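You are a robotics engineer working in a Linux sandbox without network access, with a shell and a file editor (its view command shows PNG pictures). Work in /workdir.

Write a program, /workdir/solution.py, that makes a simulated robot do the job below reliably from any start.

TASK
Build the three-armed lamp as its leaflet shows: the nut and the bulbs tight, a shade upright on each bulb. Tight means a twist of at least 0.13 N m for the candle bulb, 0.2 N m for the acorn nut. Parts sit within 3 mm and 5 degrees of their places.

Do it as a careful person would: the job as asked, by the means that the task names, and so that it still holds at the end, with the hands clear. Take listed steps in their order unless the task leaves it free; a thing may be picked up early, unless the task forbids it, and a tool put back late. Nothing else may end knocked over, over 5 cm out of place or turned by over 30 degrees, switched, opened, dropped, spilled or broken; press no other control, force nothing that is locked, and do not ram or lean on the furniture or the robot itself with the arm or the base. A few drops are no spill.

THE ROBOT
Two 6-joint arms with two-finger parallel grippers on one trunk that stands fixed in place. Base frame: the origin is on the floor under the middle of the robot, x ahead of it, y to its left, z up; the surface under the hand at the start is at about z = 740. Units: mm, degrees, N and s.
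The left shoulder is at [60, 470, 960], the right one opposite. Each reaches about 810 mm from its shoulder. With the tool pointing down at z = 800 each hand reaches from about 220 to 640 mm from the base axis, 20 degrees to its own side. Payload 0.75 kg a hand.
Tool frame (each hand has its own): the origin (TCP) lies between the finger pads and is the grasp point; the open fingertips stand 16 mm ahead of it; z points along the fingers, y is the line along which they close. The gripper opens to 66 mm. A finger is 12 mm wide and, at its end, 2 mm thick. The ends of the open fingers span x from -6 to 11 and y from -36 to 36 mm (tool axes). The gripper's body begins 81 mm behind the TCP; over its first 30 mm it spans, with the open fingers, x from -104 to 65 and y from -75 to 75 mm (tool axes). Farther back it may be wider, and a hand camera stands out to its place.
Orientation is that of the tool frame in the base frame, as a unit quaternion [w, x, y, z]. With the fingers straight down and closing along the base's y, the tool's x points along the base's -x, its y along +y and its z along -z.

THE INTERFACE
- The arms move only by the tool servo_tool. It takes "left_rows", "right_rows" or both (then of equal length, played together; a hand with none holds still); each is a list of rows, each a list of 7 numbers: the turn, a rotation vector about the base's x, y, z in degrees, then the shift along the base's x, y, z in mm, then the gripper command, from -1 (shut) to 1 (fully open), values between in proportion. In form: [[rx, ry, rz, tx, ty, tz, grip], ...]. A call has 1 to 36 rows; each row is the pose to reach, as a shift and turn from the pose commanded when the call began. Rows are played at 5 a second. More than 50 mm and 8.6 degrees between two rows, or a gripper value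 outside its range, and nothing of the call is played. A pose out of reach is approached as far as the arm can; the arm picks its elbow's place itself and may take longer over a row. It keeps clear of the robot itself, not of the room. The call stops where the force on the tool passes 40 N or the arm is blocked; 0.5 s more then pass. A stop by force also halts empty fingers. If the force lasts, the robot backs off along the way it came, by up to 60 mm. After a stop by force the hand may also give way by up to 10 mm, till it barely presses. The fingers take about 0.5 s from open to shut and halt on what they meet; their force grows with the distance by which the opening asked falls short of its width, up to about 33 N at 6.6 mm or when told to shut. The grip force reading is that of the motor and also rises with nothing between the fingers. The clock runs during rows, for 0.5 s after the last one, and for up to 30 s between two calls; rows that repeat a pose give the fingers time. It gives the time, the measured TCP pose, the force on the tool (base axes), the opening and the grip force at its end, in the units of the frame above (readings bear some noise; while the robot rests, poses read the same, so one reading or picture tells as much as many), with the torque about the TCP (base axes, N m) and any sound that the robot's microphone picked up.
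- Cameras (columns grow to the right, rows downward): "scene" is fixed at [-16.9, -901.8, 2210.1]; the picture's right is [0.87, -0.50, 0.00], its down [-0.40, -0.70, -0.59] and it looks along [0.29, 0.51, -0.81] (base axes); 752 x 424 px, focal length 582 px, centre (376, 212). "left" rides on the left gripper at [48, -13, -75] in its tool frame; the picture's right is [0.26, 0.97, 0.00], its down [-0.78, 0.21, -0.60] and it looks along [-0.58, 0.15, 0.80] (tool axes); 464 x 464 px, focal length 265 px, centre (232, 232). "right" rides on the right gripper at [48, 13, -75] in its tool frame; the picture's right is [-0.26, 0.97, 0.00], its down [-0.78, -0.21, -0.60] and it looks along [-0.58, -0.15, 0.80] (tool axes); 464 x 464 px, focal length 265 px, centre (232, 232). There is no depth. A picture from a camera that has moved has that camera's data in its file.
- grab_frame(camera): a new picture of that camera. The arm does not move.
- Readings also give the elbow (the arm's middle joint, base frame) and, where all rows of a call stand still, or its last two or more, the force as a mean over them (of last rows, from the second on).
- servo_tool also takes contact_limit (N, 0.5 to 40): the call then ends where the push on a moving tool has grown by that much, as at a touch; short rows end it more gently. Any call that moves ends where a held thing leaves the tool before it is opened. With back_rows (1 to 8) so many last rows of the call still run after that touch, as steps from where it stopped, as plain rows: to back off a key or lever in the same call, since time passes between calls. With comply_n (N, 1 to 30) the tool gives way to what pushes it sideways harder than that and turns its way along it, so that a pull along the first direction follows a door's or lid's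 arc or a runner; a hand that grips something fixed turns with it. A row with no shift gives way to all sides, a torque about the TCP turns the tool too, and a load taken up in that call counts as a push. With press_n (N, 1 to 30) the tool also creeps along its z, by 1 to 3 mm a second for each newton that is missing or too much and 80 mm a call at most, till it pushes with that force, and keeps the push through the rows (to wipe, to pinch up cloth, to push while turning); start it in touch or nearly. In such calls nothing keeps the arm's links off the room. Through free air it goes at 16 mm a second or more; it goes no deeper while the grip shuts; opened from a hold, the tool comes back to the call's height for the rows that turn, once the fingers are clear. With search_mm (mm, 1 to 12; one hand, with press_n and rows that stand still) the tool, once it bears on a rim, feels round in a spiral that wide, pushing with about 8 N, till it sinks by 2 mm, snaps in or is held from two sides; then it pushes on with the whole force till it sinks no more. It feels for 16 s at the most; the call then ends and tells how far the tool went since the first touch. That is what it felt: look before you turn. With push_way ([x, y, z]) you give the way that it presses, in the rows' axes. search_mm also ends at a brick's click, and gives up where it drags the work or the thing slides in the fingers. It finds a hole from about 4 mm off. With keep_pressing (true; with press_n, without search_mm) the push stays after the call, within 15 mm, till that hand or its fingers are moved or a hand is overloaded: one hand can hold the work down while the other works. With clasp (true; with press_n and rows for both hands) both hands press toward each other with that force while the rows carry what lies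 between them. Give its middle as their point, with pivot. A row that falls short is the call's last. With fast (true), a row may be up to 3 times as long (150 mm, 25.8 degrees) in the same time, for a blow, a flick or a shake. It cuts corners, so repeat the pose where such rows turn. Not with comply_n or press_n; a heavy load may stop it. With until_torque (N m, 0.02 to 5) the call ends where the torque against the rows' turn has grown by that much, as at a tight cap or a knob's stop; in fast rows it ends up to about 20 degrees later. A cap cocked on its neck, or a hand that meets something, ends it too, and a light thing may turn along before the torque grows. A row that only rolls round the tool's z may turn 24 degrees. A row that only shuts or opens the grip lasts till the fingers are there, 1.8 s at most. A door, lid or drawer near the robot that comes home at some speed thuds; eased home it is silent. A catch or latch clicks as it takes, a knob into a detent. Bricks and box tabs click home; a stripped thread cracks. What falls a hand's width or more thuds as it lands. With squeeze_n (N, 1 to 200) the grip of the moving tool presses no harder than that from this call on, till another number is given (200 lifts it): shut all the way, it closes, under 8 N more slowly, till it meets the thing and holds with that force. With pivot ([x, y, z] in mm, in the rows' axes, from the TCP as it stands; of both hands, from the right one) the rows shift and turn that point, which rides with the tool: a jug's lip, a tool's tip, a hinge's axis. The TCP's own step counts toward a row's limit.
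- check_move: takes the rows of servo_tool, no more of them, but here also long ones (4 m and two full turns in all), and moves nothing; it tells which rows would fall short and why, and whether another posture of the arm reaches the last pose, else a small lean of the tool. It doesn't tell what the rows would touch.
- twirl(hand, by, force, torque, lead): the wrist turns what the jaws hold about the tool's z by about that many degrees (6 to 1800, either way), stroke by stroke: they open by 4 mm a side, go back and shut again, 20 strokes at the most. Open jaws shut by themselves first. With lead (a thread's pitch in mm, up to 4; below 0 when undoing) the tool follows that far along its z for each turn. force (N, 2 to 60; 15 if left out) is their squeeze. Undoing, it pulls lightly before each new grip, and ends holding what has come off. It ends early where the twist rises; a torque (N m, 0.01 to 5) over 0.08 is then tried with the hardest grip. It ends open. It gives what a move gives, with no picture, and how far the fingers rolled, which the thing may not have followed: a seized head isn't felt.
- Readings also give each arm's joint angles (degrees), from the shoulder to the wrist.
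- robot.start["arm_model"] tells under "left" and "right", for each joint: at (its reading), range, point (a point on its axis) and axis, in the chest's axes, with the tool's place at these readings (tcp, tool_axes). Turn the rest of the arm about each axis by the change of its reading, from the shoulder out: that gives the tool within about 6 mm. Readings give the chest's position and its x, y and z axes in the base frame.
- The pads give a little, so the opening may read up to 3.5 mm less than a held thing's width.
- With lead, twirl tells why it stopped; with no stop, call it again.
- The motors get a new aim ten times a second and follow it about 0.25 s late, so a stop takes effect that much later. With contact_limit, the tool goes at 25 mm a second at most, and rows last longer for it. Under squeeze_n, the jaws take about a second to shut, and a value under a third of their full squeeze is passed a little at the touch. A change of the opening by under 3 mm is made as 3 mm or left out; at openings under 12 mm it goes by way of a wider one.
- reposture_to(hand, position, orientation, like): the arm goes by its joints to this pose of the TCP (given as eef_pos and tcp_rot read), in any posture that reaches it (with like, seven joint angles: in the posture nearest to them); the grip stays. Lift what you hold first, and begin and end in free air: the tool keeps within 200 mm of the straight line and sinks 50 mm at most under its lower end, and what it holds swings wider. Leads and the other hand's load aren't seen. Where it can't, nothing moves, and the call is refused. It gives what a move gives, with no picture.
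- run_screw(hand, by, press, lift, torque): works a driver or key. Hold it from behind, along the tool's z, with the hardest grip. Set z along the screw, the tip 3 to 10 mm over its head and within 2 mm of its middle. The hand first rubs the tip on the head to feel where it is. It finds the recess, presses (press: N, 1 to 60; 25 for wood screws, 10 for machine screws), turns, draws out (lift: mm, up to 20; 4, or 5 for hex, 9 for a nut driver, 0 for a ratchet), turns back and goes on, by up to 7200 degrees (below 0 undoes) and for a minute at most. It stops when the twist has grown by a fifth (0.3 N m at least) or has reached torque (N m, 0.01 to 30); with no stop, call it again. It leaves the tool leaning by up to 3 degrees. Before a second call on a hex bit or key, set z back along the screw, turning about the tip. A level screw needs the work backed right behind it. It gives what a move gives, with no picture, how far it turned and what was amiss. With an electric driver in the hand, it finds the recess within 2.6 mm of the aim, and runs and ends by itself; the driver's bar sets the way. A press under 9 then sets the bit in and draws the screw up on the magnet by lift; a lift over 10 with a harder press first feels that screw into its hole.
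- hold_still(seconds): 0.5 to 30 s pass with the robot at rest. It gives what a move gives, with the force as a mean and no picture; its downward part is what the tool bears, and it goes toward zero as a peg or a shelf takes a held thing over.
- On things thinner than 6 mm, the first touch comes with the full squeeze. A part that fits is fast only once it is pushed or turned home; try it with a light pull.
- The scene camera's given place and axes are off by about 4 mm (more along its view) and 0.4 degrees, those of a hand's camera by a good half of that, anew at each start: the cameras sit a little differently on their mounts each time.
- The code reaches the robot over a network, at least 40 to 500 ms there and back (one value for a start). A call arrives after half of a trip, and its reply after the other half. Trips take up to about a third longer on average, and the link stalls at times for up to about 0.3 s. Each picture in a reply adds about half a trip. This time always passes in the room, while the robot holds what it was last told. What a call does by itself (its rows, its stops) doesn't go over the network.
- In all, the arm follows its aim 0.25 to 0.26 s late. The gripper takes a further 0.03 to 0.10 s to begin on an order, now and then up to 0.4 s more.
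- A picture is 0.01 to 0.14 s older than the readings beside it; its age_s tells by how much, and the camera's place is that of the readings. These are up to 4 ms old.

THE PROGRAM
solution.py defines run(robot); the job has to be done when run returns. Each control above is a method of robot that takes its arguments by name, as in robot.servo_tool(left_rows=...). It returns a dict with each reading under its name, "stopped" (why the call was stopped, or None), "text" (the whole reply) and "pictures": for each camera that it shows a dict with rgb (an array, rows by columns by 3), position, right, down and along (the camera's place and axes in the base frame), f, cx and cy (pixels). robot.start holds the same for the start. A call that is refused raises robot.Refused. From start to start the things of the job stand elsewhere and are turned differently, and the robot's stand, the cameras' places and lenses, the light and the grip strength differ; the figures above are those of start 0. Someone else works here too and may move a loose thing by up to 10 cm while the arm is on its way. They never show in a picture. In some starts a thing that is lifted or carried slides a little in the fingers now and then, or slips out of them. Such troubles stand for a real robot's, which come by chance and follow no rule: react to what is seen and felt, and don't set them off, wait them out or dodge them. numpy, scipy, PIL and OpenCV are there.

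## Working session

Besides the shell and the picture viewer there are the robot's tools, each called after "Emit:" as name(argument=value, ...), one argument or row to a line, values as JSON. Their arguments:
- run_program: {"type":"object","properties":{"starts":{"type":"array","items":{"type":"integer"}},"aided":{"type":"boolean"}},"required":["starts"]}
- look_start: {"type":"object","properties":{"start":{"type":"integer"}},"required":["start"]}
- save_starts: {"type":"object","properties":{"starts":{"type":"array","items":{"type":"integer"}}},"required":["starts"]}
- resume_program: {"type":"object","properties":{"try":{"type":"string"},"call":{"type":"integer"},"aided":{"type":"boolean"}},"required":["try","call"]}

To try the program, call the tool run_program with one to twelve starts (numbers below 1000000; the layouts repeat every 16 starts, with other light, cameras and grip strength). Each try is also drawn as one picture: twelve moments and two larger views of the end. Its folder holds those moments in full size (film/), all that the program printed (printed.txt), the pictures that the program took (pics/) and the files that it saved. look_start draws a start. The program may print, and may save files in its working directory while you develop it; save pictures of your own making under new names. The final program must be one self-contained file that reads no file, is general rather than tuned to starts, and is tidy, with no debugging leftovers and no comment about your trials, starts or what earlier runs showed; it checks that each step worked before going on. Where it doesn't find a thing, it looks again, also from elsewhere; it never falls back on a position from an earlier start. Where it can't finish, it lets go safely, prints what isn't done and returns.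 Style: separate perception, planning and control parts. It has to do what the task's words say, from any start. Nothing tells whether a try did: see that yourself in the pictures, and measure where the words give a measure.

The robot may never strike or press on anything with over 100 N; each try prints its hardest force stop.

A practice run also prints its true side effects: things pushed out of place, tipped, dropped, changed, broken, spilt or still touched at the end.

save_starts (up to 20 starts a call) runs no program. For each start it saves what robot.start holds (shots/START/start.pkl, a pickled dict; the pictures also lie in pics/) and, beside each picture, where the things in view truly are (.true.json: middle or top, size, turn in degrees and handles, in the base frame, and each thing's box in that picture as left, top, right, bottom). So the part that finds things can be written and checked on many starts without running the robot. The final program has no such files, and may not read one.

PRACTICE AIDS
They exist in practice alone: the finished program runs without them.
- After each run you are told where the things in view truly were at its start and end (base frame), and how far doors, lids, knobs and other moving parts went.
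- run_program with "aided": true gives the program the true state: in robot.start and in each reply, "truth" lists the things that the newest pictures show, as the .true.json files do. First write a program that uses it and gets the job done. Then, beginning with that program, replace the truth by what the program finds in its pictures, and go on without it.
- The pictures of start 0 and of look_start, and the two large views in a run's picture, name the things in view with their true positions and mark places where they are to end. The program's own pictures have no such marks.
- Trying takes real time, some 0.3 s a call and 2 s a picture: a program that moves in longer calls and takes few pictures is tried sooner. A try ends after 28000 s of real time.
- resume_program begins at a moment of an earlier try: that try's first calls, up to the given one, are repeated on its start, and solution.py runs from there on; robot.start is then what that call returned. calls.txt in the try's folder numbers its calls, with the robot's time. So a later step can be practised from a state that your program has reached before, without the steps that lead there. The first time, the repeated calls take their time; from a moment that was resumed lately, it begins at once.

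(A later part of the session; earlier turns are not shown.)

```bash
cd /workdir; cat src/h_clearance.py src/i_grasps.py src/j_site.py
```

```text
# ======================================================================================
# Planning: clearance and paths
# ======================================================================================

class Probe:
    """Points of a moving body, in small clusters so that far things are ruled out quickly."""

    def __init__(self, points, spacing, padding=0.0):
        seeds = points[thinned(points, spacing)]
        owner = norm(points[:, None] - seeds).argmin(1)
        self.clusters = np.array([np.resize(points[owner == k], (np.bincount(owner).max(), 3)) for k in range(len(seeds))])
        self.centres = self.clusters.mean(1)
        self.radii = norm(self.clusters - self.centres[:, None]).max(1)
        self.points, self.padding = points, padding

    def clearance(self, poses, things, within):
        """For each pose, the gap to the table and the things, cut off at `within`."""
        reach = within + self.padding
        gaps = np.minimum((poses[:, 2, :3] @ self.points.T).min(1) + poses[:, 2, 3] - TABLE_Z, reach)
        centres = apply(poses, self.centres)
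        for thing in things:
            rows, columns = np.nonzero(thing.distance(centres, reach + self.radii.max() + 1) - self.radii < gaps[:, None])
            if len(rows):
                np.minimum.at(gaps, rows, thing.distance(apply(poses[rows], self.clusters[columns]), reach).min(1))
        return gaps - self.padding


def finger_probe(shape):
    skin = shape.pieces[0].surface(1.5)[0]
    tip = skin[skin[:, 2] > -4]
    return Probe(np.vstack([tip[thinned(tip, 2.5)], shape.points]), 16)


FINGER_PROBES = [finger_probe(shape) for shape in FINGERS]
PALM_PROBE = Probe(PALM.points, 36, 6)
LINK_PROBE = Probe(np.outer(np.arange(0, 301, 20), Z), 50, 46)


@functools.cache
def load_probe(shape):
    return Probe(shape.points, 20)


def hand_clearance(tools, openings, things, within):
    """The gap that fingers and palm keep at these tool poses."""
    half = np.broadcast_to(openings, len(tools))[:, None] * Y / 2
    gaps = [probe.clearance(tools @ pose(half * side), things, within) for probe, side in zip(FINGER_PROBES, (1, -1))]
    return np.minimum.reduce([*gaps, PALM_PROBE.clearance(tools, things, within)])


def forearm_pose(elbow, wrist):
    return pose(elbow, frame(wrist - elbow, np.cross(wrist - elbow, [0.01, 0.02, 1])))


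def arm_body(kinematics, joints, opening):
    """An arm as things that the other one has to avoid."""
    elbow, wrist, tool = kinematics.links(joints)
    return [*fingers(tool, opening), Thing(PALM, tool), Thing(LINK, forearm_pose(elbow, wrist))]


class Space:
    """The room that one arm has among some things, with its opening and its load (posed in the tool)."""

    MARGIN = 22.0

    def __init__(self, kinematics, things, opening, load=None, table=None):
        self.kinematics, self.opening, self.load, self.table = kinematics, opening, load, table
        self.things = [*things, Thing(TRUNK, pose())]

    def clearance(self, joints, within=MARGIN, opening=None):
        """The smallest gap for each set of joint angles; -99 out of reach."""
        result = np.full(len(joints), -99.0)
        valid = self.kinematics.room(joints) > -1.5
        if valid.any():
            elbow, wrist, tools = self.kinematics.links(joints[valid])
            openings = np.broadcast_to(self.opening if opening is None else opening, len(joints))[valid]
            gaps = [hand_clearance(tools, openings, self.things, within),
                    LINK_PROBE.clearance(forearm_pose(elbow, wrist), self.things, within)]
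            if self.load:
                gaps.append(load_probe(self.load.shape).clearance(tools @ self.load.T, self.things, within))
            result[valid] = np.minimum.reduce(gaps)
        return result

    def line_clearance(self, starts, shifts, steps, within=8.0, opening=None):
        """The smallest gap while tool poses go straight by these shifts; -99 where they cannot."""
        gaps, before = np.full(len(starts), float(within)), None
        for share in np.linspace(0, 1, steps):
            joints = self.kinematics.solve(shifted(starts, shifts * share))
            if before is not None:
                joints[~(np.abs(joints - before).max(1) < 40)] = np.nan
            joints[gaps < -3] = np.nan
            gaps, before = np.minimum(gaps, self.clearance(joints, within, opening)), joints
        return gaps

    def _safety(self, joints):
        """Clearance, less what a load risks by leaving the table's outline or by leaning."""
        gaps = self.clearance(joints)
        if self.load:
            poses = self.kinematics.tool(joints) @ self.load.T
            gaps = np.minimum(gaps, -self.table.distance(apply(poses, self.load.shape.middle[None])[:, 0]) / 2)
            gaps = np.minimum(gaps, self.MARGIN + MOST_LEAN.get(self.load.shape, 180) - angle_between(axis_z(poses), Z))
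        return gaps

    def _stations(self, start, goal, count, random):
        """Free joint angles round and above the straight way."""
        between = start + (goal - start) * np.clip(random.uniform(-0.3, 1.3, (count * 6, 1)), 0, 1)
        scales = random.uniform(0.1, 1, (len(between), 1))
        tools = self.kinematics.tool(between)
        if self.load and self.load.shape in MOST_LEAN:
            tools[:, :3, :3] = np.array([turn_onto(axis, Z) for axis in axis_z(tools @ self.load.T)]) @ rot(tools)
            turns = random.normal(size=(len(tools), 3)) * Z * 30
        else:
            turns = random.normal(size=(len(tools), 3)) * 30
        shifts = random.normal(size=(len(tools), 3)) * [110, 110, 70] + Z * 110
        joints = self.kinematics.solve(nudged(tools, np.hstack([turns, shifts]) * scales))
        joints = joints[self.kinematics.room(joints) > 2]
        return joints[self._safety(joints) > self.MARGIN - 0.1][:count]

    def path(self, start, goal):
        """Joint waypoints from start to goal, or None. Tight ends may be left and entered gradually."""
        ends = np.array([start, goal])
        end_gaps, end_tools = self._safety(ends), self.kinematics.tool(ends)
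        random = np.random.default_rng(1)

        def is_free(a, b):
            joints = np.linspace(a, b, int(travel(a, b) / 14) + 3)[1:-1]
            steps = difference(self.kinematics.tool(joints)[:, None], end_tools)
            needed = (end_gaps - 2.5 + 0.2 * (norm(steps[..., 3:]) + norm(steps[..., :3]))).min(1)
            needed = np.minimum(needed, self.MARGIN - 2)
            return all((self._safety(joints[k::3]) > needed[k::3]).all() for k in (1, 0, 2))

        if is_free(start, goal):
            return [goal]
        for count in (40, 110):
            nodes = np.vstack([ends, self._stations(start, goal, count, random)])
            costs, checked = travel(nodes[:, None], nodes) + 60, set()
            costs[0, 1] = costs[1, 0] = np.inf
            while len(checked) < 4 * count:
                lengths, before = dijkstra(costs, indices=1, return_predecessors=True)
                if np.isinf(lengths[0]):
                    break
                route = [0]
                while route[-1] != 1:
                    route.append(before[route[-1]])
                for i, j in zip(route, route[1:]):
                    if (i, j) not in checked:
                        checked |= {(i, j)}
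                        if not is_free(nodes[i], nodes[j]):
                            costs[i, j] = costs[j, i] = np.inf
                            break
                else:
                    return list(nodes[route[1:]])
        return None


MOST_LEAN = {COLUMN: 6, SHADE: 20}


def travel(a, b):
    """Roughly how far the hand's corners go between two sets of joint angles."""
    return norm((a - b) * [9, 9, 7, 3.5, 3.5, 2])


# ======================================================================================
# Planning: grasps, hand-overs and viewpoints
# ======================================================================================

OPEN = 66.0
STAND_OFF = 55.0
LIFT = 45.0
FINGER_MIDDLE = 2.5
SPINS = pose(R=about(Z, np.arange(0, 360, 12)))


def pinches(place, tilts, depth):
    """Tool poses that close along a place's y, coming from its z side tilted towards its x side."""
    ways = -heading(0, 90 - np.asarray(tilts, float))
    turns = np.concatenate([frame(ways, Y), frame(ways, -Y)])
    return place @ pose(R=turns) @ pose([-FINGER_MIDDLE, 0, -depth])


class Grasps:
    """Tool poses in a part's frame, each with the width held, a merit, and whether it is fit for mounting.

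    For a round part each pose stands for all its spins about the part's axis.
    """

    def __init__(self, shape, *families):
        self.spins = SPINS if shape.round else SPINS[:1]
        self.poses = np.concatenate([family[0].reshape(-1, 4, 4) for family in families])
        counts = [family[0].size // 16 for family in families]
        self.widths, self.merits, self.mounts = (np.repeat([family[k] for family in families], counts) for k in (1, 2, 3))
        aloft = pose(Z * 2000)
        part = [Thing(shape, aloft)]
        fits = hand_clearance(aloft @ self.poses, self.widths + 3, part, 3) > 0
        for back in (0, 15, 30, 45):
            fits &= hand_clearance(aloft @ self.poses @ pose(-Z * back), opening_for(self.widths), part, 3) > 1.5
        self.poses, self.widths, self.merits, self.mounts = (a[fits] for a in (self.poses, self.widths, self.merits, self.mounts))


def opening_for(widths, play=16.0):
    return np.minimum(widths + play, OPEN)


@functools.cache
def grasps_of(shape):
    def round_(height, width, depths):
        return [(pinches(pose(Z * height), range(0, 181, 15), depth), width, (depths[0] - depth) / 4, True) for depth in depths]

    if shape is COLUMN:
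        return Grasps(shape, (SOCKETS[:, None] @ pinches(pose([2, 0, -11]), range(-30, 76, 15), 8), 18.1, 0.0, False),
                      (SPINS[:, None] @ pinches(pose(Z * 108), range(0, 76, 15), 8), 7.8, -4.0, False))
    if shape is ARM:
        block_, bow = pose([4.5, 0, 7.5]), pose([66, 0, -26.6], about(Y, 90))
        return Grasps(shape, (pinches(block_, range(-30, 31, 15), 10.5), 13.1, 2.0, True),
                      *((HOLDER @ SPINS[::2, None] @ pinches(pose(Z * 29), range(0, 136, 15), depth), 20.7, merit, False)
                        for depth, merit in ((5, 0.0), (9, -1.0))),
                      (bow @ SPINS[::2, None] @ pinches(pose(), range(60, 121, 15), 11), 8.5, -4.0, False))
    return Grasps(shape, *{
        COVER: round_(5.5, 51.6, (12.5,)) + round_(7, 51.6, (12.5,)),
        NUT: round_(12, 24.5, (6, 9)),
        SLEEVE: round_(23.9, 28, (7, 10)),
        BULB: round_(43, 35.3, (2, 6)),
        SHADE: round_(72, 58, (12,))}[shape])


def comfort(kinematics, tools):
    """A score for tool poses: far from the joints' ends, and not leaning much."""
    lean = angle_between(axis_z(tools), -Z)
    return np.minimum(kinematics.room(kinematics.solve(tools)), 12) / 3 - (lean / 45) ** 2


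def stand_off(tools):
    """Where the hand waits before it goes in to these poses, and after it has let go."""
    return shifted(tools @ pose(-Z * STAND_OFF), Z * 15)


def reach_scores(space, tools, widths, rise):
    """Scores of tool poses that are entered or left with open fingers, and with shut ones from `rise` above."""
    flat, widths = tools.reshape(-1, 4, 4), np.broadcast_to(widths, tools.shape[:-2]).ravel()
    scores = np.full(len(flat), -np.inf)
    rows = np.nonzero((space.kinematics.room(space.kinematics.solve(flat)) > 1) & (axis_z(flat)[:, 2] < 0.3))[0]
    gaps = space.line_clearance(flat[rows], -axis_z(flat[rows]) * STAND_OFF, 4, opening=opening_for(widths[rows]))
    rows, gaps = rows[gaps > 0.5], gaps[gaps > 0.5]
    gaps = np.minimum(gaps, space.clearance(space.kinematics.solve(stand_off(flat[rows])), 14, OPEN) - 6)
    gaps = np.minimum(gaps, space.line_clearance(flat[rows], Z * rise, 3, opening=widths[rows]))
    scores[rows] = np.where(gaps > 0.5, 3 * np.log(np.maximum(gaps, 0.5) / 8) + comfort(space.kinematics, flat[rows]), -np.inf)
    return scores.reshape(tools.shape[:-2])


def placing_scores(kinematics, shape, goals, things, rise, mounting):
    """For each kind of grasp on a part, the score of the best way to put the part at one of the goals."""
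    grasps = grasps_of(shape)
    kinds = grasps.mounts | (not mounting)
    scores = np.full(len(kinds), -np.inf)
    tools = goals[:, None, None] @ grasps.spins[:, None] @ grasps.poses[kinds]
    scores[kinds] = reach_scores(Space(kinematics, things, OPEN), tools, grasps.widths[kinds], rise).max((0, 1))
    return scores


def picking_scores(kinematics, thing, things):
    """Scores for each spin and kind of grasp on a part where it lies."""
    grasps = grasps_of(thing.shape)
    tools = thing.T @ grasps.spins[:, None] @ grasps.poses
    return reach_scores(Space(kinematics, things, OPEN), tools, grasps.widths, LIFT) + grasps.merits


def plan_pick(arms, thing, things, placings):
    """Score, arm, grasp and width for picking a part up; best is a grasp that can also put it at its goal."""
    grasps, best = grasps_of(thing.shape), (-np.inf, None, None, None)
    for arm in arms:
        passing = max(scores.max() for scores in placings.values()) - (6 if any(
            np.isfinite(scores).any() for other, scores in placings.items() if other is not arm) else 10)
        scores = picking_scores(arm.kinematics, thing, things) + np.maximum(placings[arm], passing - 3 * grasps.mounts)
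        spin, kind = np.unravel_index(scores.argmax(), scores.shape)
        if scores[spin, kind] > best[0]:
            best = scores[spin, kind], arm, grasps.spins[spin] @ grasps.poses[kind], grasps.widths[kind]
    return best


def plan_place(arm, width, goals, things, rise):
    """The goal, spun as suits best, at which the arm can put its load the way it holds it; or None."""
    goals = (goals[:, None] @ grasps_of(arm.load.shape).spins).reshape(-1, 4, 4)
    tools = goals @ inverse(arm.load.T)
    scores = reach_scores(Space(arm.kinematics, things, OPEN), tools, width, rise)
    scores -= np.nan_to_num(travel(arm.kinematics.solve(tools), arm.joints)) / 600
    return goals[scores.argmax()] if np.isfinite(scores.max()) else None


def viewpoints(camera, space, target, start, others=(), distance=170.0, lowest=12.0, points=None):
    """Joint angles from which the camera sees the target point well, best first.

    `others` are places that it has been seen from; a view from another side is worth more.
    """
    random = np.random.default_rng(2)
    sights = -heading(random.uniform(0, 360, 1500), random.uniform(lowest, 75, 1500))
    eyes = target - sights * distance * random.uniform(0.9, 1.3, (1500, 1))
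    aims = frame(sights, random.normal(size=(1500, 3)) * 0.7 - Z) @ turn([-10, 0, 0])
    joints = camera.kinematics.solve(pose(eyes, aims) @ inverse(camera.mount))
    costs = travel(joints, start) / 400 + 2 * norm(eyes - target) / distance + ramp(camera.kinematics.room(joints), 10, 3)
    for other in others:
        costs += 4 * np.abs(dot(sights, unit(target - other))) ** 3
    rows = np.nonzero(camera.kinematics.room(joints) > 3)[0]
    rows = rows[np.argsort(costs[rows])[:300]]
    rows = rows[space.clearance(joints[rows], 30) > 26][:60]
    points = target[None] if points is None else points
    costs = costs[rows] + [6 * hidden(points, eye, space.things).mean() for eye in eyes[rows]]
    return joints[rows[np.argsort(costs)]]


def hand_overs(giver, taker, things, table, wanted):
    """Ways to pass the giver's load on, best first: the giver's joints, a grasp on the load and its width.

    `wanted` scores the load's grasps for the taker.
    """
    load, grasps = giver.load, grasps_of(giver.load.shape)
    aloft = pose(Z * 2000)
    kinds = np.tile(np.nonzero(np.isfinite(wanted))[0], len(grasps.spins))
    options = np.repeat(grasps.spins, len(kinds) // len(grasps.spins), 0) @ grasps.poses[kinds]
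    hand, openings = [*fingers(aloft, giver.opening), Thing(PALM, aloft)], opening_for(grasps.widths[kinds])
    gaps = np.minimum.reduce([hand_clearance(aloft @ load.T @ options @ pose(-Z * back), openings, hand, 25) for back in (0, 25, 55)])
    merits = np.where(gaps > 2, wanted[kinds] + 2 * np.log(np.maximum(gaps, 2)), -np.inf)
    rows = [row for row in np.argsort(-merits)[:24] if np.isfinite(merits[row])]

    random = np.random.default_rng(3)
    middles = random.uniform([280, -130, 850], [520, 130, 1080], (6000, 3))
    poses = pose(middles, Rotation.random(len(middles), random_state=random).as_matrix()) @ pose(-load.shape.middle)
    joints = giver.kinematics.solve(poses @ inverse(load.T))
    scores = np.minimum(giver.kinematics.room(joints), 20) / 5 - middles[:, 2] / 80 - travel(joints, giver.joints) / 500
    scores -= 3 * ramp(table.distance(middles), -70, 0) + 2 * ramp(np.abs(joints[:, 3]), 80, 160)
    usable = (giver.kinematics.room(joints) > 6) & (angle_between(axis_z(poses), Z) < MOST_LEAN.get(load.shape, 181))
    usable[usable] = Space(giver.kinematics, things, giver.opening, load).clearance(joints[usable], 30) > 28
    poses, joints, scores = poses[usable], joints[usable], scores[usable]

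    tools = poses[:, None] @ options[rows]
    near, far = (taker.kinematics.solve(tools @ pose(-Z * back)) for back in (0, STAND_OFF))
    room = np.minimum(taker.kinematics.room(near), taker.kinematics.room(far))
    totals = scores[:, None] + merits[rows] + np.minimum(room, 20) / 5 - 2 * ramp(np.abs(near[..., 3]), 80, 160)
    totals[~((room > 6) & (np.abs(near - far).max(-1) < 40))] = -np.inf
    for i, j in zip(*np.unravel_index(np.argsort(-totals, axis=None)[:150], totals.shape)):
        if np.isinf(totals[i, j]):
            return
        ends, width = np.array([near[i, j], far[i, j]]), grasps.widths[kinds[rows[j]]]
        retreat = giver.kinematics.solve(giver.kinematics.tool(joints[i]) @ pose(-Z * STAND_OFF))
        body = arm_body(giver.kinematics, joints[i], giver.opening)
        if (Space(taker.kinematics, things, OPEN).clearance(ends).min() > 20
                and Space(taker.kinematics, body, opening_for(width)).clearance(ends).min() > 2
                and Space(giver.kinematics, things, OPEN).clearance(retreat[None])[0] > 15
                and np.abs(retreat - joints[i]).max() < 40):
            yield joints[i], options[rows[j]], width, grasps.mounts[kinds[rows[j]]]


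# ======================================================================================
# Planning: where the lamp is built, and how the heavy column slides there
# ======================================================================================

HOLDERS = SOCKETS @ HOLDER
SHOULDERS = np.array([Kinematics(hand).shoulder[:2] for hand in HANDS])
BASE_RADIUS = 69.5
FARTHEST_THREAD = 578.0


def thread_reach(sites):
    """How far the farthest thread lies from its nearer shoulder: threads are turned from straight above."""
    threads = apply(sites, np.vstack([pos(HOLDERS), Z]))[..., None, :2]
    return norm(threads - SHOULDERS).min(-1).max(-1)


def segment_distance(points, a, b):
    """For each segment on the table's plane, its distance from the nearest of the points."""
    points, a, b = points[:, :2], a[..., None, :2], b[..., None, :2]
    along = np.clip(dot(points - a, b - a) / np.maximum(dot(b - a, b - a), 1e-9), 0, 1)
    return norm(points - a - along[..., None] * (b - a)).min(-1)


def way_gap(thing, start, sites):
    """The gap between a thing and the column's base as that slides from the start to each site."""
    return segment_distance(apply(thing.T, thing.shape.points[:80]), pos(start), pos(sites)) - BASE_RADIUS


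def arms_gap(thing, sites):
    """The gap, seen from above, between a thing and the lamp's arms at each site."""
    holders = apply(sites, pos(HOLDERS))
    return segment_distance(apply(thing.T, thing.shape.points[:40]), pos(sites)[..., None, :], holders).min(-1) - 23


def choose_site(column, fixed, loose, table):
    """The column's best pose to build on: in reach of both hands, with few parts in the way."""
    spots = np.stack(np.meshgrid(np.arange(290, 470, 10), np.arange(-200, 201, 10), column.T[2, 3]), -1).reshape(-1, 3)
    turns = np.arange(-48, 49, 8)
    sites = pose(spots[:, None], about(Z, turns) @ rot(column.T)).reshape(-1, 4, 4)
    turned, ways = np.abs(np.tile(turns, len(spots))), norm(pos(sites) - pos(column.T))
    sites, turned, ways = np.concatenate([sites, column.T[None]]), np.append(turned, 0), np.append(ways, 0)
    moves = ways > 0
    reach, edge = thread_reach(sites) + 6 * moves, -table.distance(pos(sites)) - BASE_RADIUS
    usable = (reach < FARTHEST_THREAD) & (turned <= 0.3 * ways) & (edge > -12 + 12 * moves) & (sites[:, 0, 3] > 310)
    sites, turned, ways, moves, reach, edge = (a[usable] for a in (sites, turned, ways, moves, reach, edge))
    costs = 3.0 * moves + ways / 150 + turned / 40 + (np.maximum(reach - 530, 0) / 28) ** 2 + ramp(edge, 20, 0)
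    costs += 2.5 * ramp(norm(pos(sites)[:, None, :2] - SHOULDERS).max(1), 575, 630)
    costs += 0.6 * ramp(table.distance(apply(sites, pos(HOLDERS))).max(1), -40, 20)
    for thing in fixed:
        needed = np.minimum(12, way_gap(thing, column.T, column.T) - 1)
        gaps = way_gap(thing, column.T, sites)
        costs += np.where(gaps < needed, np.inf, 1.5 * ramp(gaps, 30, 12) * moves)
        costs += 6 * ramp(arms_gap(thing, sites), 40, 0) * (thing.shape not in STANDING)
    for thing in loose:
        blocks = np.maximum(ramp(way_gap(thing, column.T, sites), 24, 18) * moves, ramp(arms_gap(thing, sites), 40, 5))
        costs += blocks * (2.0 if thing.shape in (ARM, SHADE) else 1.3)
    return sites[costs.argmin()] if np.isfinite(costs).any() else None


def plan_haul(arms, column, things, site):
    """The arm, grasp and width with which the column gets farthest towards the site, and its poses on the way."""
    step = difference(site, column.T)
    poses = nudged(column.T, np.linspace(0, 1, int(norm(step[3:]) / 6) + 3)[:, None] * step)
    grasps, best = grasps_of(COLUMN), (-np.inf, None)
    for arm in arms:
        space = Space(arm.kinematics, things, OPEN)
        scores = reach_scores(space, column.T @ grasps.poses, grasps.widths, 0) + grasps.merits
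        outward = unit(pos(column.T)[:2] - arm.kinematics.shoulder[:2])
        scores += 5 * abs(dot(outward, unit(step[3:5])))
        for k in np.nonzero(np.isfinite(scores))[0]:
            tools = poses @ grasps.poses[k]
            joints, retreats = (arm.kinematics.solve(tools @ pose(-Z * back)) for back in (0, STAND_OFF))
            fine = (np.minimum(arm.kinematics.room(joints), arm.kinematics.room(retreats)) > 2) & (np.abs(joints - retreats).max(1) < 40)
            fine[1:] &= np.abs(np.diff(joints, axis=0)).max(1) < 8
            fine &= space.clearance(joints, 14, grasps.widths[k] + 16) > 10
            count = int(np.cumprod(fine).sum())
            score = scores[k] + 14 * count / len(poses)
            if count >= min(len(poses), 6) and score > best[0]:
                best = score, (arm, grasps.poses[k], grasps.widths[k], poses[:count])
    return best[1]


def spare_places(thing, things, table, start, site):
    """Poses on free parts of the table for a part that is in the way."""
    spots = np.stack(np.meshgrid(np.arange(260, 660, 20), np.arange(-640, 641, 20), TABLE_Z + 12), -1).reshape(-1, 3)
    size = norm(apply(thing.T, thing.shape.points)[:, :2] - thing.middle[:2]).max()
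    way = spread(pos(start), pos(site), 10)
    gaps = [-table.distance(spots) - 25, segment_distance(way, spots, spots) - BASE_RADIUS, norm((spots - pos(site))[:, :2]) - 160]
    gaps += [segment_distance(apply(other.T, other.shape.points), spots, spots) for other in things]
    gaps = np.minimum.reduce(gaps) - size
    reach = norm(spots[:, None, :2] - SHOULDERS).min(1)
    costs = norm(spots - thing.middle) / 250 - np.minimum(gaps, 55) / 10 + 3 * ramp(reach, 500, 620) + 3 * ramp(reach, 330, 240)
    spots = spots[[k for k in np.argsort(costs)[:14] if gaps[k] > 15]]
    lowest = apply(thing.T, thing.shape.points)[:, 2].min()
    height = thing.middle[2] - (lowest - TABLE_Z) * (lowest > TABLE_Z + 4)
    turns = about(Z, np.array([0] if angle_between(axis_z(thing.T), Z) < 10 and thing.shape.round else [0, -45, 45, -90, 90]))
    middles = pose(spots[:, None] * [1, 1, 0] + Z * height, turns @ rot(thing.T))
    return (middles @ pose(-thing.shape.middle)).reshape(-1, 4, 4)
```

```bash
cd /workdir; cat src/m_control.py src/p_cell.py
```

```text
# ======================================================================================
# Control: one arm
# ======================================================================================

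class Mishap(Exception):
    """A step did not go as planned; the job looks again and retries."""


class Arm:
    """Moves one arm. A joint follows its command only once its friction is taken up; `slack` tracks that."""

    FRICTION = np.array([0.28, 0.58, 0.42, 0.12, 0.08, 0.2])
    STIFFNESS = np.array([1.2, 4.6, 3.9, 1.05, 2.0, 0.5])  # N m per degree

    def __init__(self, robot, hand):
        self.robot, self.hand = robot, hand
        self.kinematics = Kinematics(hand)
        self.camera = Camera(hand, self.kinematics)
        self.joints = self.opening = self.reply = self.load = None
        self.grip, self.slack = 1.0, np.zeros(6)
        self.read(robot.start)

    def read(self, reply):
        w, x, y, z = reply[self.hand + "_tcp_rot"]
        told = pose(reply[self.hand + "_eef_pos"], Rotation.from_quat([x, y, z, w]).as_matrix())
        coarse = np.delete(reply[self.hand + "_joint angles"], 2)
        J = self.kinematics.jacobian(coarse, true=False)
        self.joints = coarse + np.linalg.solve(J.T @ J + np.eye(6), J.T @ difference(told, self.kinematics.tool(coarse, False)))
        self.opening, self.reply = reply[self.hand + "_grip_width"], reply

    @property
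    def tool(self):
        return self.kinematics.tool(self.joints)

    @property
    def carried(self):
        return Thing(self.load.shape, self.tool @ self.load.T)

    @property
    def command(self):
        return self.joints + self.slack

    @property
    def body(self):
        return arm_body(self.kinematics, self.joints, self.opening) + ([self.carried] if self.load else [])

    def rows(self, commands, origin):
        told = self.kinematics.tool(np.vstack([origin, commands]), true=False)
        return [[*map(float, step), self.grip] for step in difference(told[1:], told[0])]

    def account(self, commands, reply):
        """Take in a reply: the new readings, and how much of the joints' friction is taken up."""
        before, self.slack = self.joints, np.zeros(6)
        self.read(reply)
        if reply["stopped"] or "out of reach" in reply["text"]:
            return reply["stopped"] or "out of reach"
        if len(commands) > 3:
            for command in commands:
                before = np.clip(before, command - self.FRICTION, command + self.FRICTION)
            self.slack = commands[-1] - before
        else:
            moved, lag = self.joints - before, np.clip(commands[-1] - self.joints, -self.FRICTION, self.FRICTION)
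            self.slack = np.where(np.abs(moved) > 0.13, np.sign(moved) * self.FRICTION, lag)
        return None

    def play(self, commands, **options):
        """Send joint commands as rows; returns why the arm stopped early, if it did."""
        line = np.vstack([self.command, *commands])
        for k in range(0, len(commands), 36):
            piece = line[k + 1:k + 37]
            stopped = self.account(piece, self.robot.servo_tool(**{self.hand + "_rows": self.rows(piece, line[k])}, **options))
            if stopped:
                return stopped
        return None

    def paced(self, dense, pace):
        """Commands along a line of joint angles, one for each row: easing in and out, and leading by the friction."""
        told = self.kinematics.tool(dense, true=False)
        steps = difference(told[1:], told[:-1])
        cost = np.maximum.reduce([norm(steps[:, :3]) / 7.0, norm(steps[:, 3:]) / 36, np.abs(np.diff(dense, axis=0)).max(1) / 10])
        along = np.concatenate([[0], np.cumsum(cost / pace + 1e-9)])
        weights = np.concatenate([[0.5], np.ones(int(along[-1])), [0.6, 0.25]])
        marks = np.concatenate([[0], np.cumsum(weights)]) / weights.sum() * along[-1]
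        joints = np.stack([np.interp(marks, along, joint) for joint in dense.T], 1)
        lead, commands = self.slack, []
        for before, after in zip(joints, joints[1:]):
            lead = np.clip(lead + 7 * (after - before), -self.FRICTION, self.FRICTION)
            commands.append(after + lead)
        return commands

    def follow(self, waypoints, pace=1.0):
        """Go through free air along joint waypoints."""
        commands = [command for a, b in zip([self.joints, *waypoints], waypoints)
                    for command in self.paced(np.linspace(a, b, 40), pace)]
        stopped = self.play(commands + commands[-1:])
        if stopped:
            raise Mishap(f"the {self.hand} arm was stopped on its way: {stopped}")
        self.rest(waypoints[-1])

    def rest(self, goal):
        """Wait while the arm is still catching up with its goal."""
        for _ in range(4):
            before = self.joints
            if travel(before, goal) < 12:
                return
            self.play([self.command])
            if travel(before, self.joints) < 1.5:
                return

    def slide(self, goal, pace=0.4, **options):
        """Take the tool straight to a pose; returns why it stopped early, if it did."""
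        start = self.tool
        dense = self.kinematics.solve(nudged(start, np.linspace(0, 1, 20)[:, None] * difference(goal, start)))
        if not np.abs(np.diff(dense, axis=0)).max() < 20:
            raise Mishap(f"the {self.hand} arm cannot go straight there")
        commands = self.paced(dense, pace)
        return self.play(commands + commands[-1:], **options)

    def glide(self, goal, pace=0.4):
        """Slide where nothing should be in the way."""
        stopped = self.slide(goal, pace)
        if stopped and stopped != "out of reach":
            raise Mishap(f"the {self.hand} arm was stopped: {stopped}")

    def settle(self, goal, point=np.zeros(3), tolerance=(1.0, 1.0, 1.0), tries=7):
        """Creep up to a pose until a point of the tool is within tolerance: in turn, sideways and in height."""
        target, centre = self.kinematics.solve(goal), pose(point)
        if np.isnan(target).any():
            raise Mishap(f"the {self.hand} arm cannot reach that far")
        for k in range(tries + 1):
            error = difference(goal @ centre, self.tool @ centre)
            miss = np.max(np.array([norm(error[:3]), norm(error[3:5]), abs(error[5])]) / tolerance)
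            if miss < 1 + 0.08 * k or k == tries:
                return miss
            step = target - self.joints
            lead = np.where(np.abs(step) < 0.08, self.slack, np.sign(step) * self.FRICTION)
            self.play([self.joints + 0.9 * step + self.slack + 0.8 * (lead - self.slack)])

    def haul(self, tools, force):
        """Pull what the fingers hold along tool poses, leading the soft joints by what that force bends them."""
        path = self.kinematics.solve(tools)
        leads = [np.degrees(self.kinematics.jacobian(joints)[3:].T @ force) / 1000 / self.STIFFNESS for joints in path]
        commands = [*np.linspace(self.command, path[0] + leads[0], 6)[1:], *(path + leads), *[path[-1] + leads[-1]] * 3]
        if self.play(commands):
            return
        self.slack = commands[-1] - self.joints
        self.play(np.linspace(self.command, self.joints, 5)[1:])

    def open_to(self, opening):
        self.grip = float(np.clip(opening / 33 - 1, -1, 1))
        if abs(opening - self.opening) > 2:
            self.play([self.command] * 2)

    def shut(self, force):
        self.grip = -1.0
        self.play([self.command] * 6, squeeze_n=force)

    def press(self, force, rows=5, **options):
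        """Creep down until the tool pushes with that force."""
        self.play([self.command] * rows, press_n=force, push_way=[0, 0, -1], **options)
        self.slack = np.zeros(6)

    def twirl(self, **options):
        self.read(self.robot.twirl(hand=self.hand, **options))
        self.grip, self.slack = float(np.clip(self.opening / 33 - 1, -1, 1)), np.zeros(6)

    def picture(self):
        data = self.robot.grab_frame(camera=self.hand)["pictures"][self.hand]
        return Picture(self.camera, data, self.joints, self.opening)


def move_together(arms, goals):
    """Both arms go straight to their joint goals at the same time."""
    plans = [np.array(arm.paced(np.linspace(arm.joints, goal, 40), 1.0)) for arm, goal in zip(arms, goals)]
    count = max(map(len, plans)) + 1
    plans = [np.vstack([arm.command, plan[np.minimum(np.arange(count), len(plan) - 1)]]) for arm, plan in zip(arms, plans)]
    for k in range(0, count, 36):
        rows = {arm.hand + "_rows": arm.rows(plan[k + 1:k + 37], plan[k]) for arm, plan in zip(arms, plans)}
        reply = arms[0].robot.servo_tool(**rows)
        if any([arm.account(plan[k + 1:k + 37], reply) for arm, plan in zip(arms, plans)]):
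            break
    for arm, goal in zip(arms, goals):
        arm.rest(goal)


# ======================================================================================
# Skills: moving, looking, taking and letting go
# ======================================================================================

PARKED = np.array([20, -25, 125, 0, 70, 0.0])
SQUEEZE = {COLUMN: 200, ARM: 200, COVER: 25, NUT: 25, SLEEVE: 14, BULB: 14, SHADE: 10}


class Cell:
    """The two arms, and what is known of the things on the table."""

    def __init__(self, robot):
        self.arms = [Arm(robot, hand) for hand in HANDS]
        self.calibration = Calibration({arm.hand: arm.camera for arm in self.arms})
        self.table, self.things = None, []

    def other(self, arm):
        return self.arms[arm is self.arms[0]]

    def besides(self, *things):
        return [thing for thing in self.things if thing not in things]

    def space(self, arm):
        return Space(arm.kinematics, self.things + self.other(arm).body, arm.opening, arm.load, self.table)

    def go(self, arm, goal):
        """Move an arm to joint angles round everything, the other arm giving way if it has to."""
        other = self.other(arm)
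        against = Space(arm.kinematics, other.body, arm.opening, arm.load)
        alone = Space(arm.kinematics, [], arm.opening, arm.load)
        if against.clearance(goal[None])[0] < alone.clearance(goal[None])[0] and not other.load:
            self.park(other)
        path = self.space(arm).path(arm.joints, goal)
        if path is None and not other.load:
            self.park(other)
            path = self.space(arm).path(arm.joints, goal)
        if path is None:
            raise Mishap(f"no way was found for the {arm.hand} arm")
        arm.follow(path, 0.6 if arm.load else 1.0)

    def park(self, arm):
        goal = np.append(PARKED[:5], np.clip(arm.joints[5], -90, 90))
        path = self.space(arm).path(arm.joints, goal) if travel(arm.joints, goal) > 40 else None
        if path:
            arm.follow(path)

    def snap(self, arm):
        picture = arm.picture()
        self.calibration.register(picture)
        return picture

    def view(self, arm, target, others=(), without=(), **options):
        """Take an arm to where its camera has a good view of a point; returns whether there is such a place."""
        space = self.space(arm)
        for goal in viewpoints(arm.camera, space, target, arm.joints, others, **options)[:3]:
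            path = space.path(arm.joints, goal)
            if path:
                arm.follow(path)
                return True
        return False

    def confirm(self, thing, picture):
        """Refine a thing on the table from a close picture; returns whether it is still there."""
        others = self.besides(thing) + self.other(self.arm_of(picture)).body
        fit = fit_pose(thing, [picture], others, (2, 2, 3, 2, 2, 0.7), (6, 4, 2, 2))
        match = colour_match(Thing(thing.shape, fit.T), [picture], others)
        note("confirm", thing.shape.name, difference(fit.T, thing.T), fit.share, match, difference(picture.tool, self.arm_of(picture).tool), pictures=[picture], things=[Thing(thing.shape, fit.T)])
        if fit.share * np.sqrt(match) < 0.25:
            return False
        thing.T = fit.T
        return True

    def arm_of(self, picture):
        return self.arms[HANDS.index(picture.camera.hand)]

    def shut_on(self, arm, tool, width, force):
        """From the stand-off, bring the fingers round something that wide and shut them."""
        arm.open_to(opening_for(width))
        entry = tool @ pose(-Z * 24)
        arm.glide(entry)
        arm.settle(entry, tolerance=(2.0, 2.0, 3.0), tries=3)
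        arm.glide(tool @ pose(-Z * 2), 0.25)
        miss = arm.settle(tool, tolerance=(1.5, 1.4, 1.2))
        arm.shut(force)
        note("shut", miss, difference(arm.tool, tool), "width", width, arm.opening)
        if not -5 < arm.opening - width < 3.5:
            self.withdraw(arm, opening_for(max(width, arm.opening)))
            raise Mishap(f"the {arm.hand} hand did not get its grip")

    def withdraw(self, arm, opening):
        arm.open_to(opening)
        arm.load = None
        arm.glide(arm.tool @ pose(-Z * STAND_OFF))

    def grip(self, arm, thing, grasp, width):
        """Take hold of a thing where it stands."""
        arm.open_to(OPEN)
        self.go(arm, arm.kinematics.solve(stand_off(thing.T @ grasp)))
        picture = self.snap(arm)
        if not self.confirm(thing, picture):
            raise Mishap(f"the {thing.shape.name} is no longer where it was")
        drift = arm.tool @ inverse(picture.tool)
        self.shut_on(arm, drift @ thing.T @ grasp, width, SQUEEZE[thing.shape])
        in_hand = inverse(arm.tool) @ drift @ thing.T
        arm.load = Thing(thing.shape, shifted(in_hand, Y * (in_hand @ grasp)[1, 3] * -1))
        self.things.remove(thing)

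    def pick(self, arm, thing, grasp, width):
        self.grip(arm, thing, grasp, width)
        arm.glide(shifted(arm.tool, Z * LIFT))

    def let_go(self, arm):
        """Open the hand and draw it back; returns what it held, now among the things."""
        thing = arm.carried
        self.things.append(thing)
        self.withdraw(arm, opening_for(arm.opening))
        return thing

    def measure_load(self, arm, viewer, sightings):
        """Add a picture from each hand to the sightings of an arm's load, and fit its pose in the hand."""
        pictures = [self.snap(arm), self.snap(viewer)]
        sightings += [(picture, pictures[0].tool) for picture in pictures]
        views, carriers = zip(*sightings)
        others = self.things + arm_body(arm.kinematics, arm.joints, arm.opening)[:2]
        fit = fit_pose(arm.load, views, others, (6, 4), (10, 6, 3.5, 2, 2), carriers)
        note("load", arm.load.shape.name, difference(fit.T, arm.load.T), fit.shares, fit.counts, "reg", [difference(p.T, p.camera.place(p.joints)) for p in pictures])
        arm.load.T = fit.T
        note(pictures=pictures, things=[Thing(arm.load.shape, pictures[0].tool @ fit.T)])
        return pictures

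    def hand_over(self, giver, wanted):
        """Pass the giver's load to the other hand, in one of the wanted grasps; returns whether that is fit for mounting."""
        taker = self.other(giver)
        for joints, grasp, width, mounts in itertools.islice(hand_overs(giver, taker, self.things, self.table, wanted), 1):
            break
        else:
            raise Mishap(f"no way was found to pass the {giver.load.shape.name} to the {taker.hand} hand")
        self.go(giver, joints)
        taker.open_to(OPEN)
        sightings = []
        self.view(taker, apply(giver.carried.T, pos(grasp)[None])[0], [pos(giver.camera.place(giver.joints))], lowest=-30)
        self.measure_load(giver, taker, sightings)
        self.go(taker, taker.kinematics.solve(giver.carried.T @ grasp @ pose(-Z * STAND_OFF)))
        own, seen = self.measure_load(giver, taker, sightings)
        held = taker.tool @ inverse(seen.tool) @ own.tool @ giver.load.T
        self.shut_on(taker, held @ grasp, width, SQUEEZE[giver.load.shape])
        in_hand = inverse(taker.tool) @ held
        taker.load = Thing(giver.load.shape, shifted(in_hand, Y * (in_hand @ grasp)[1, 3] * -1))
        self.withdraw(giver, opening_for(giver.opening, 24))
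        self.park(giver)
        return mounts

    def fetch(self, thing, goals, rise, mounting):
        """Pick a part up so that an arm can put it at one of the goals; returns that arm and goal."""
        others, grasps = self.besides(thing), grasps_of(thing.shape)
        placings = {arm: placing_scores(arm.kinematics, thing.shape, goals, others, rise, mounting) for arm in self.arms}
        score, arm, grasp, width = plan_pick(self.arms, thing, others, placings)
        if arm is None:
            raise Mishap(f"no grasp was found for the {thing.shape.name}")
        note("fetch", thing.shape.name, thing.middle, arm.hand, score, "width", width, "lean", angle_between(axis_z(thing.T @ grasp), -Z), "tilt", angle_between(axis_z(grasp), -Z), [p.max() for p in placings.values()])
        self.pick(arm, thing, grasp, width)
        suited = grasps.mounts[grasps.widths == width].any() or not mounting
        for _ in range(3):
            goal = plan_place(arm, width, goals, others, rise) if suited else None
            if goal is not None:
                return arm, goal
            wanted = placings[self.other(arm)]
            if np.isinf(wanted).all():
                wanted = np.where(grasps.mounts & ~grasps.mounts.all(), -np.inf, 0)
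            suited = self.hand_over(arm, wanted + grasps.merits) or not mounting
            arm = self.other(arm)
            width = arm.opening
        raise Mishap(f"no way was found to put the {thing.shape.name} in its place")

    def line_up(self, arm, anchor, seat, depth):
        """Hold the load just over its seat (posed in the anchor), judged from pictures of both."""
        viewer, sightings = self.other(arm), []
        self.go(arm, arm.kinematics.solve(shifted(anchor.T @ seat, Z * (depth + 22)) @ inverse(arm.load.T)))
        mouth = pos(anchor.T @ seat) + Z * depth
        viewer.open_to(OPEN)
        self.view(viewer, mouth + Z * 5, [pos(arm.camera.place(arm.joints))], distance=140, points=mouth + np.outer([1, 10, 22, 35], Z))
        for height in (16, 5):
            pictures = self.measure_load(arm, viewer, sightings)
            others = self.besides(anchor) + arm.body
            fit = fit_pose(anchor, pictures, others, (0.7, 0.7, 2, 2, 2, 1), (5, 3, 2, 2))
            note("anchor", difference(fit.T, anchor.T), fit.shares, fit.counts, pictures=pictures, things=[Thing(anchor.shape, fit.T)])
            anchor.T = fit.T
            drift = arm.tool @ inverse(pictures[0].tool)
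            goal = drift @ shifted(anchor.T @ seat, Z * (depth + 5)) @ inverse(arm.load.T)
            arm.glide(goal, 0.25)
            miss = arm.settle(goal, pos(arm.load.T), (1.0, 0.8, 2.0))
            note("lined", miss, difference(drift @ anchor.T @ seat, arm.carried.T))
        return drift @ anchor.T @ seat
```

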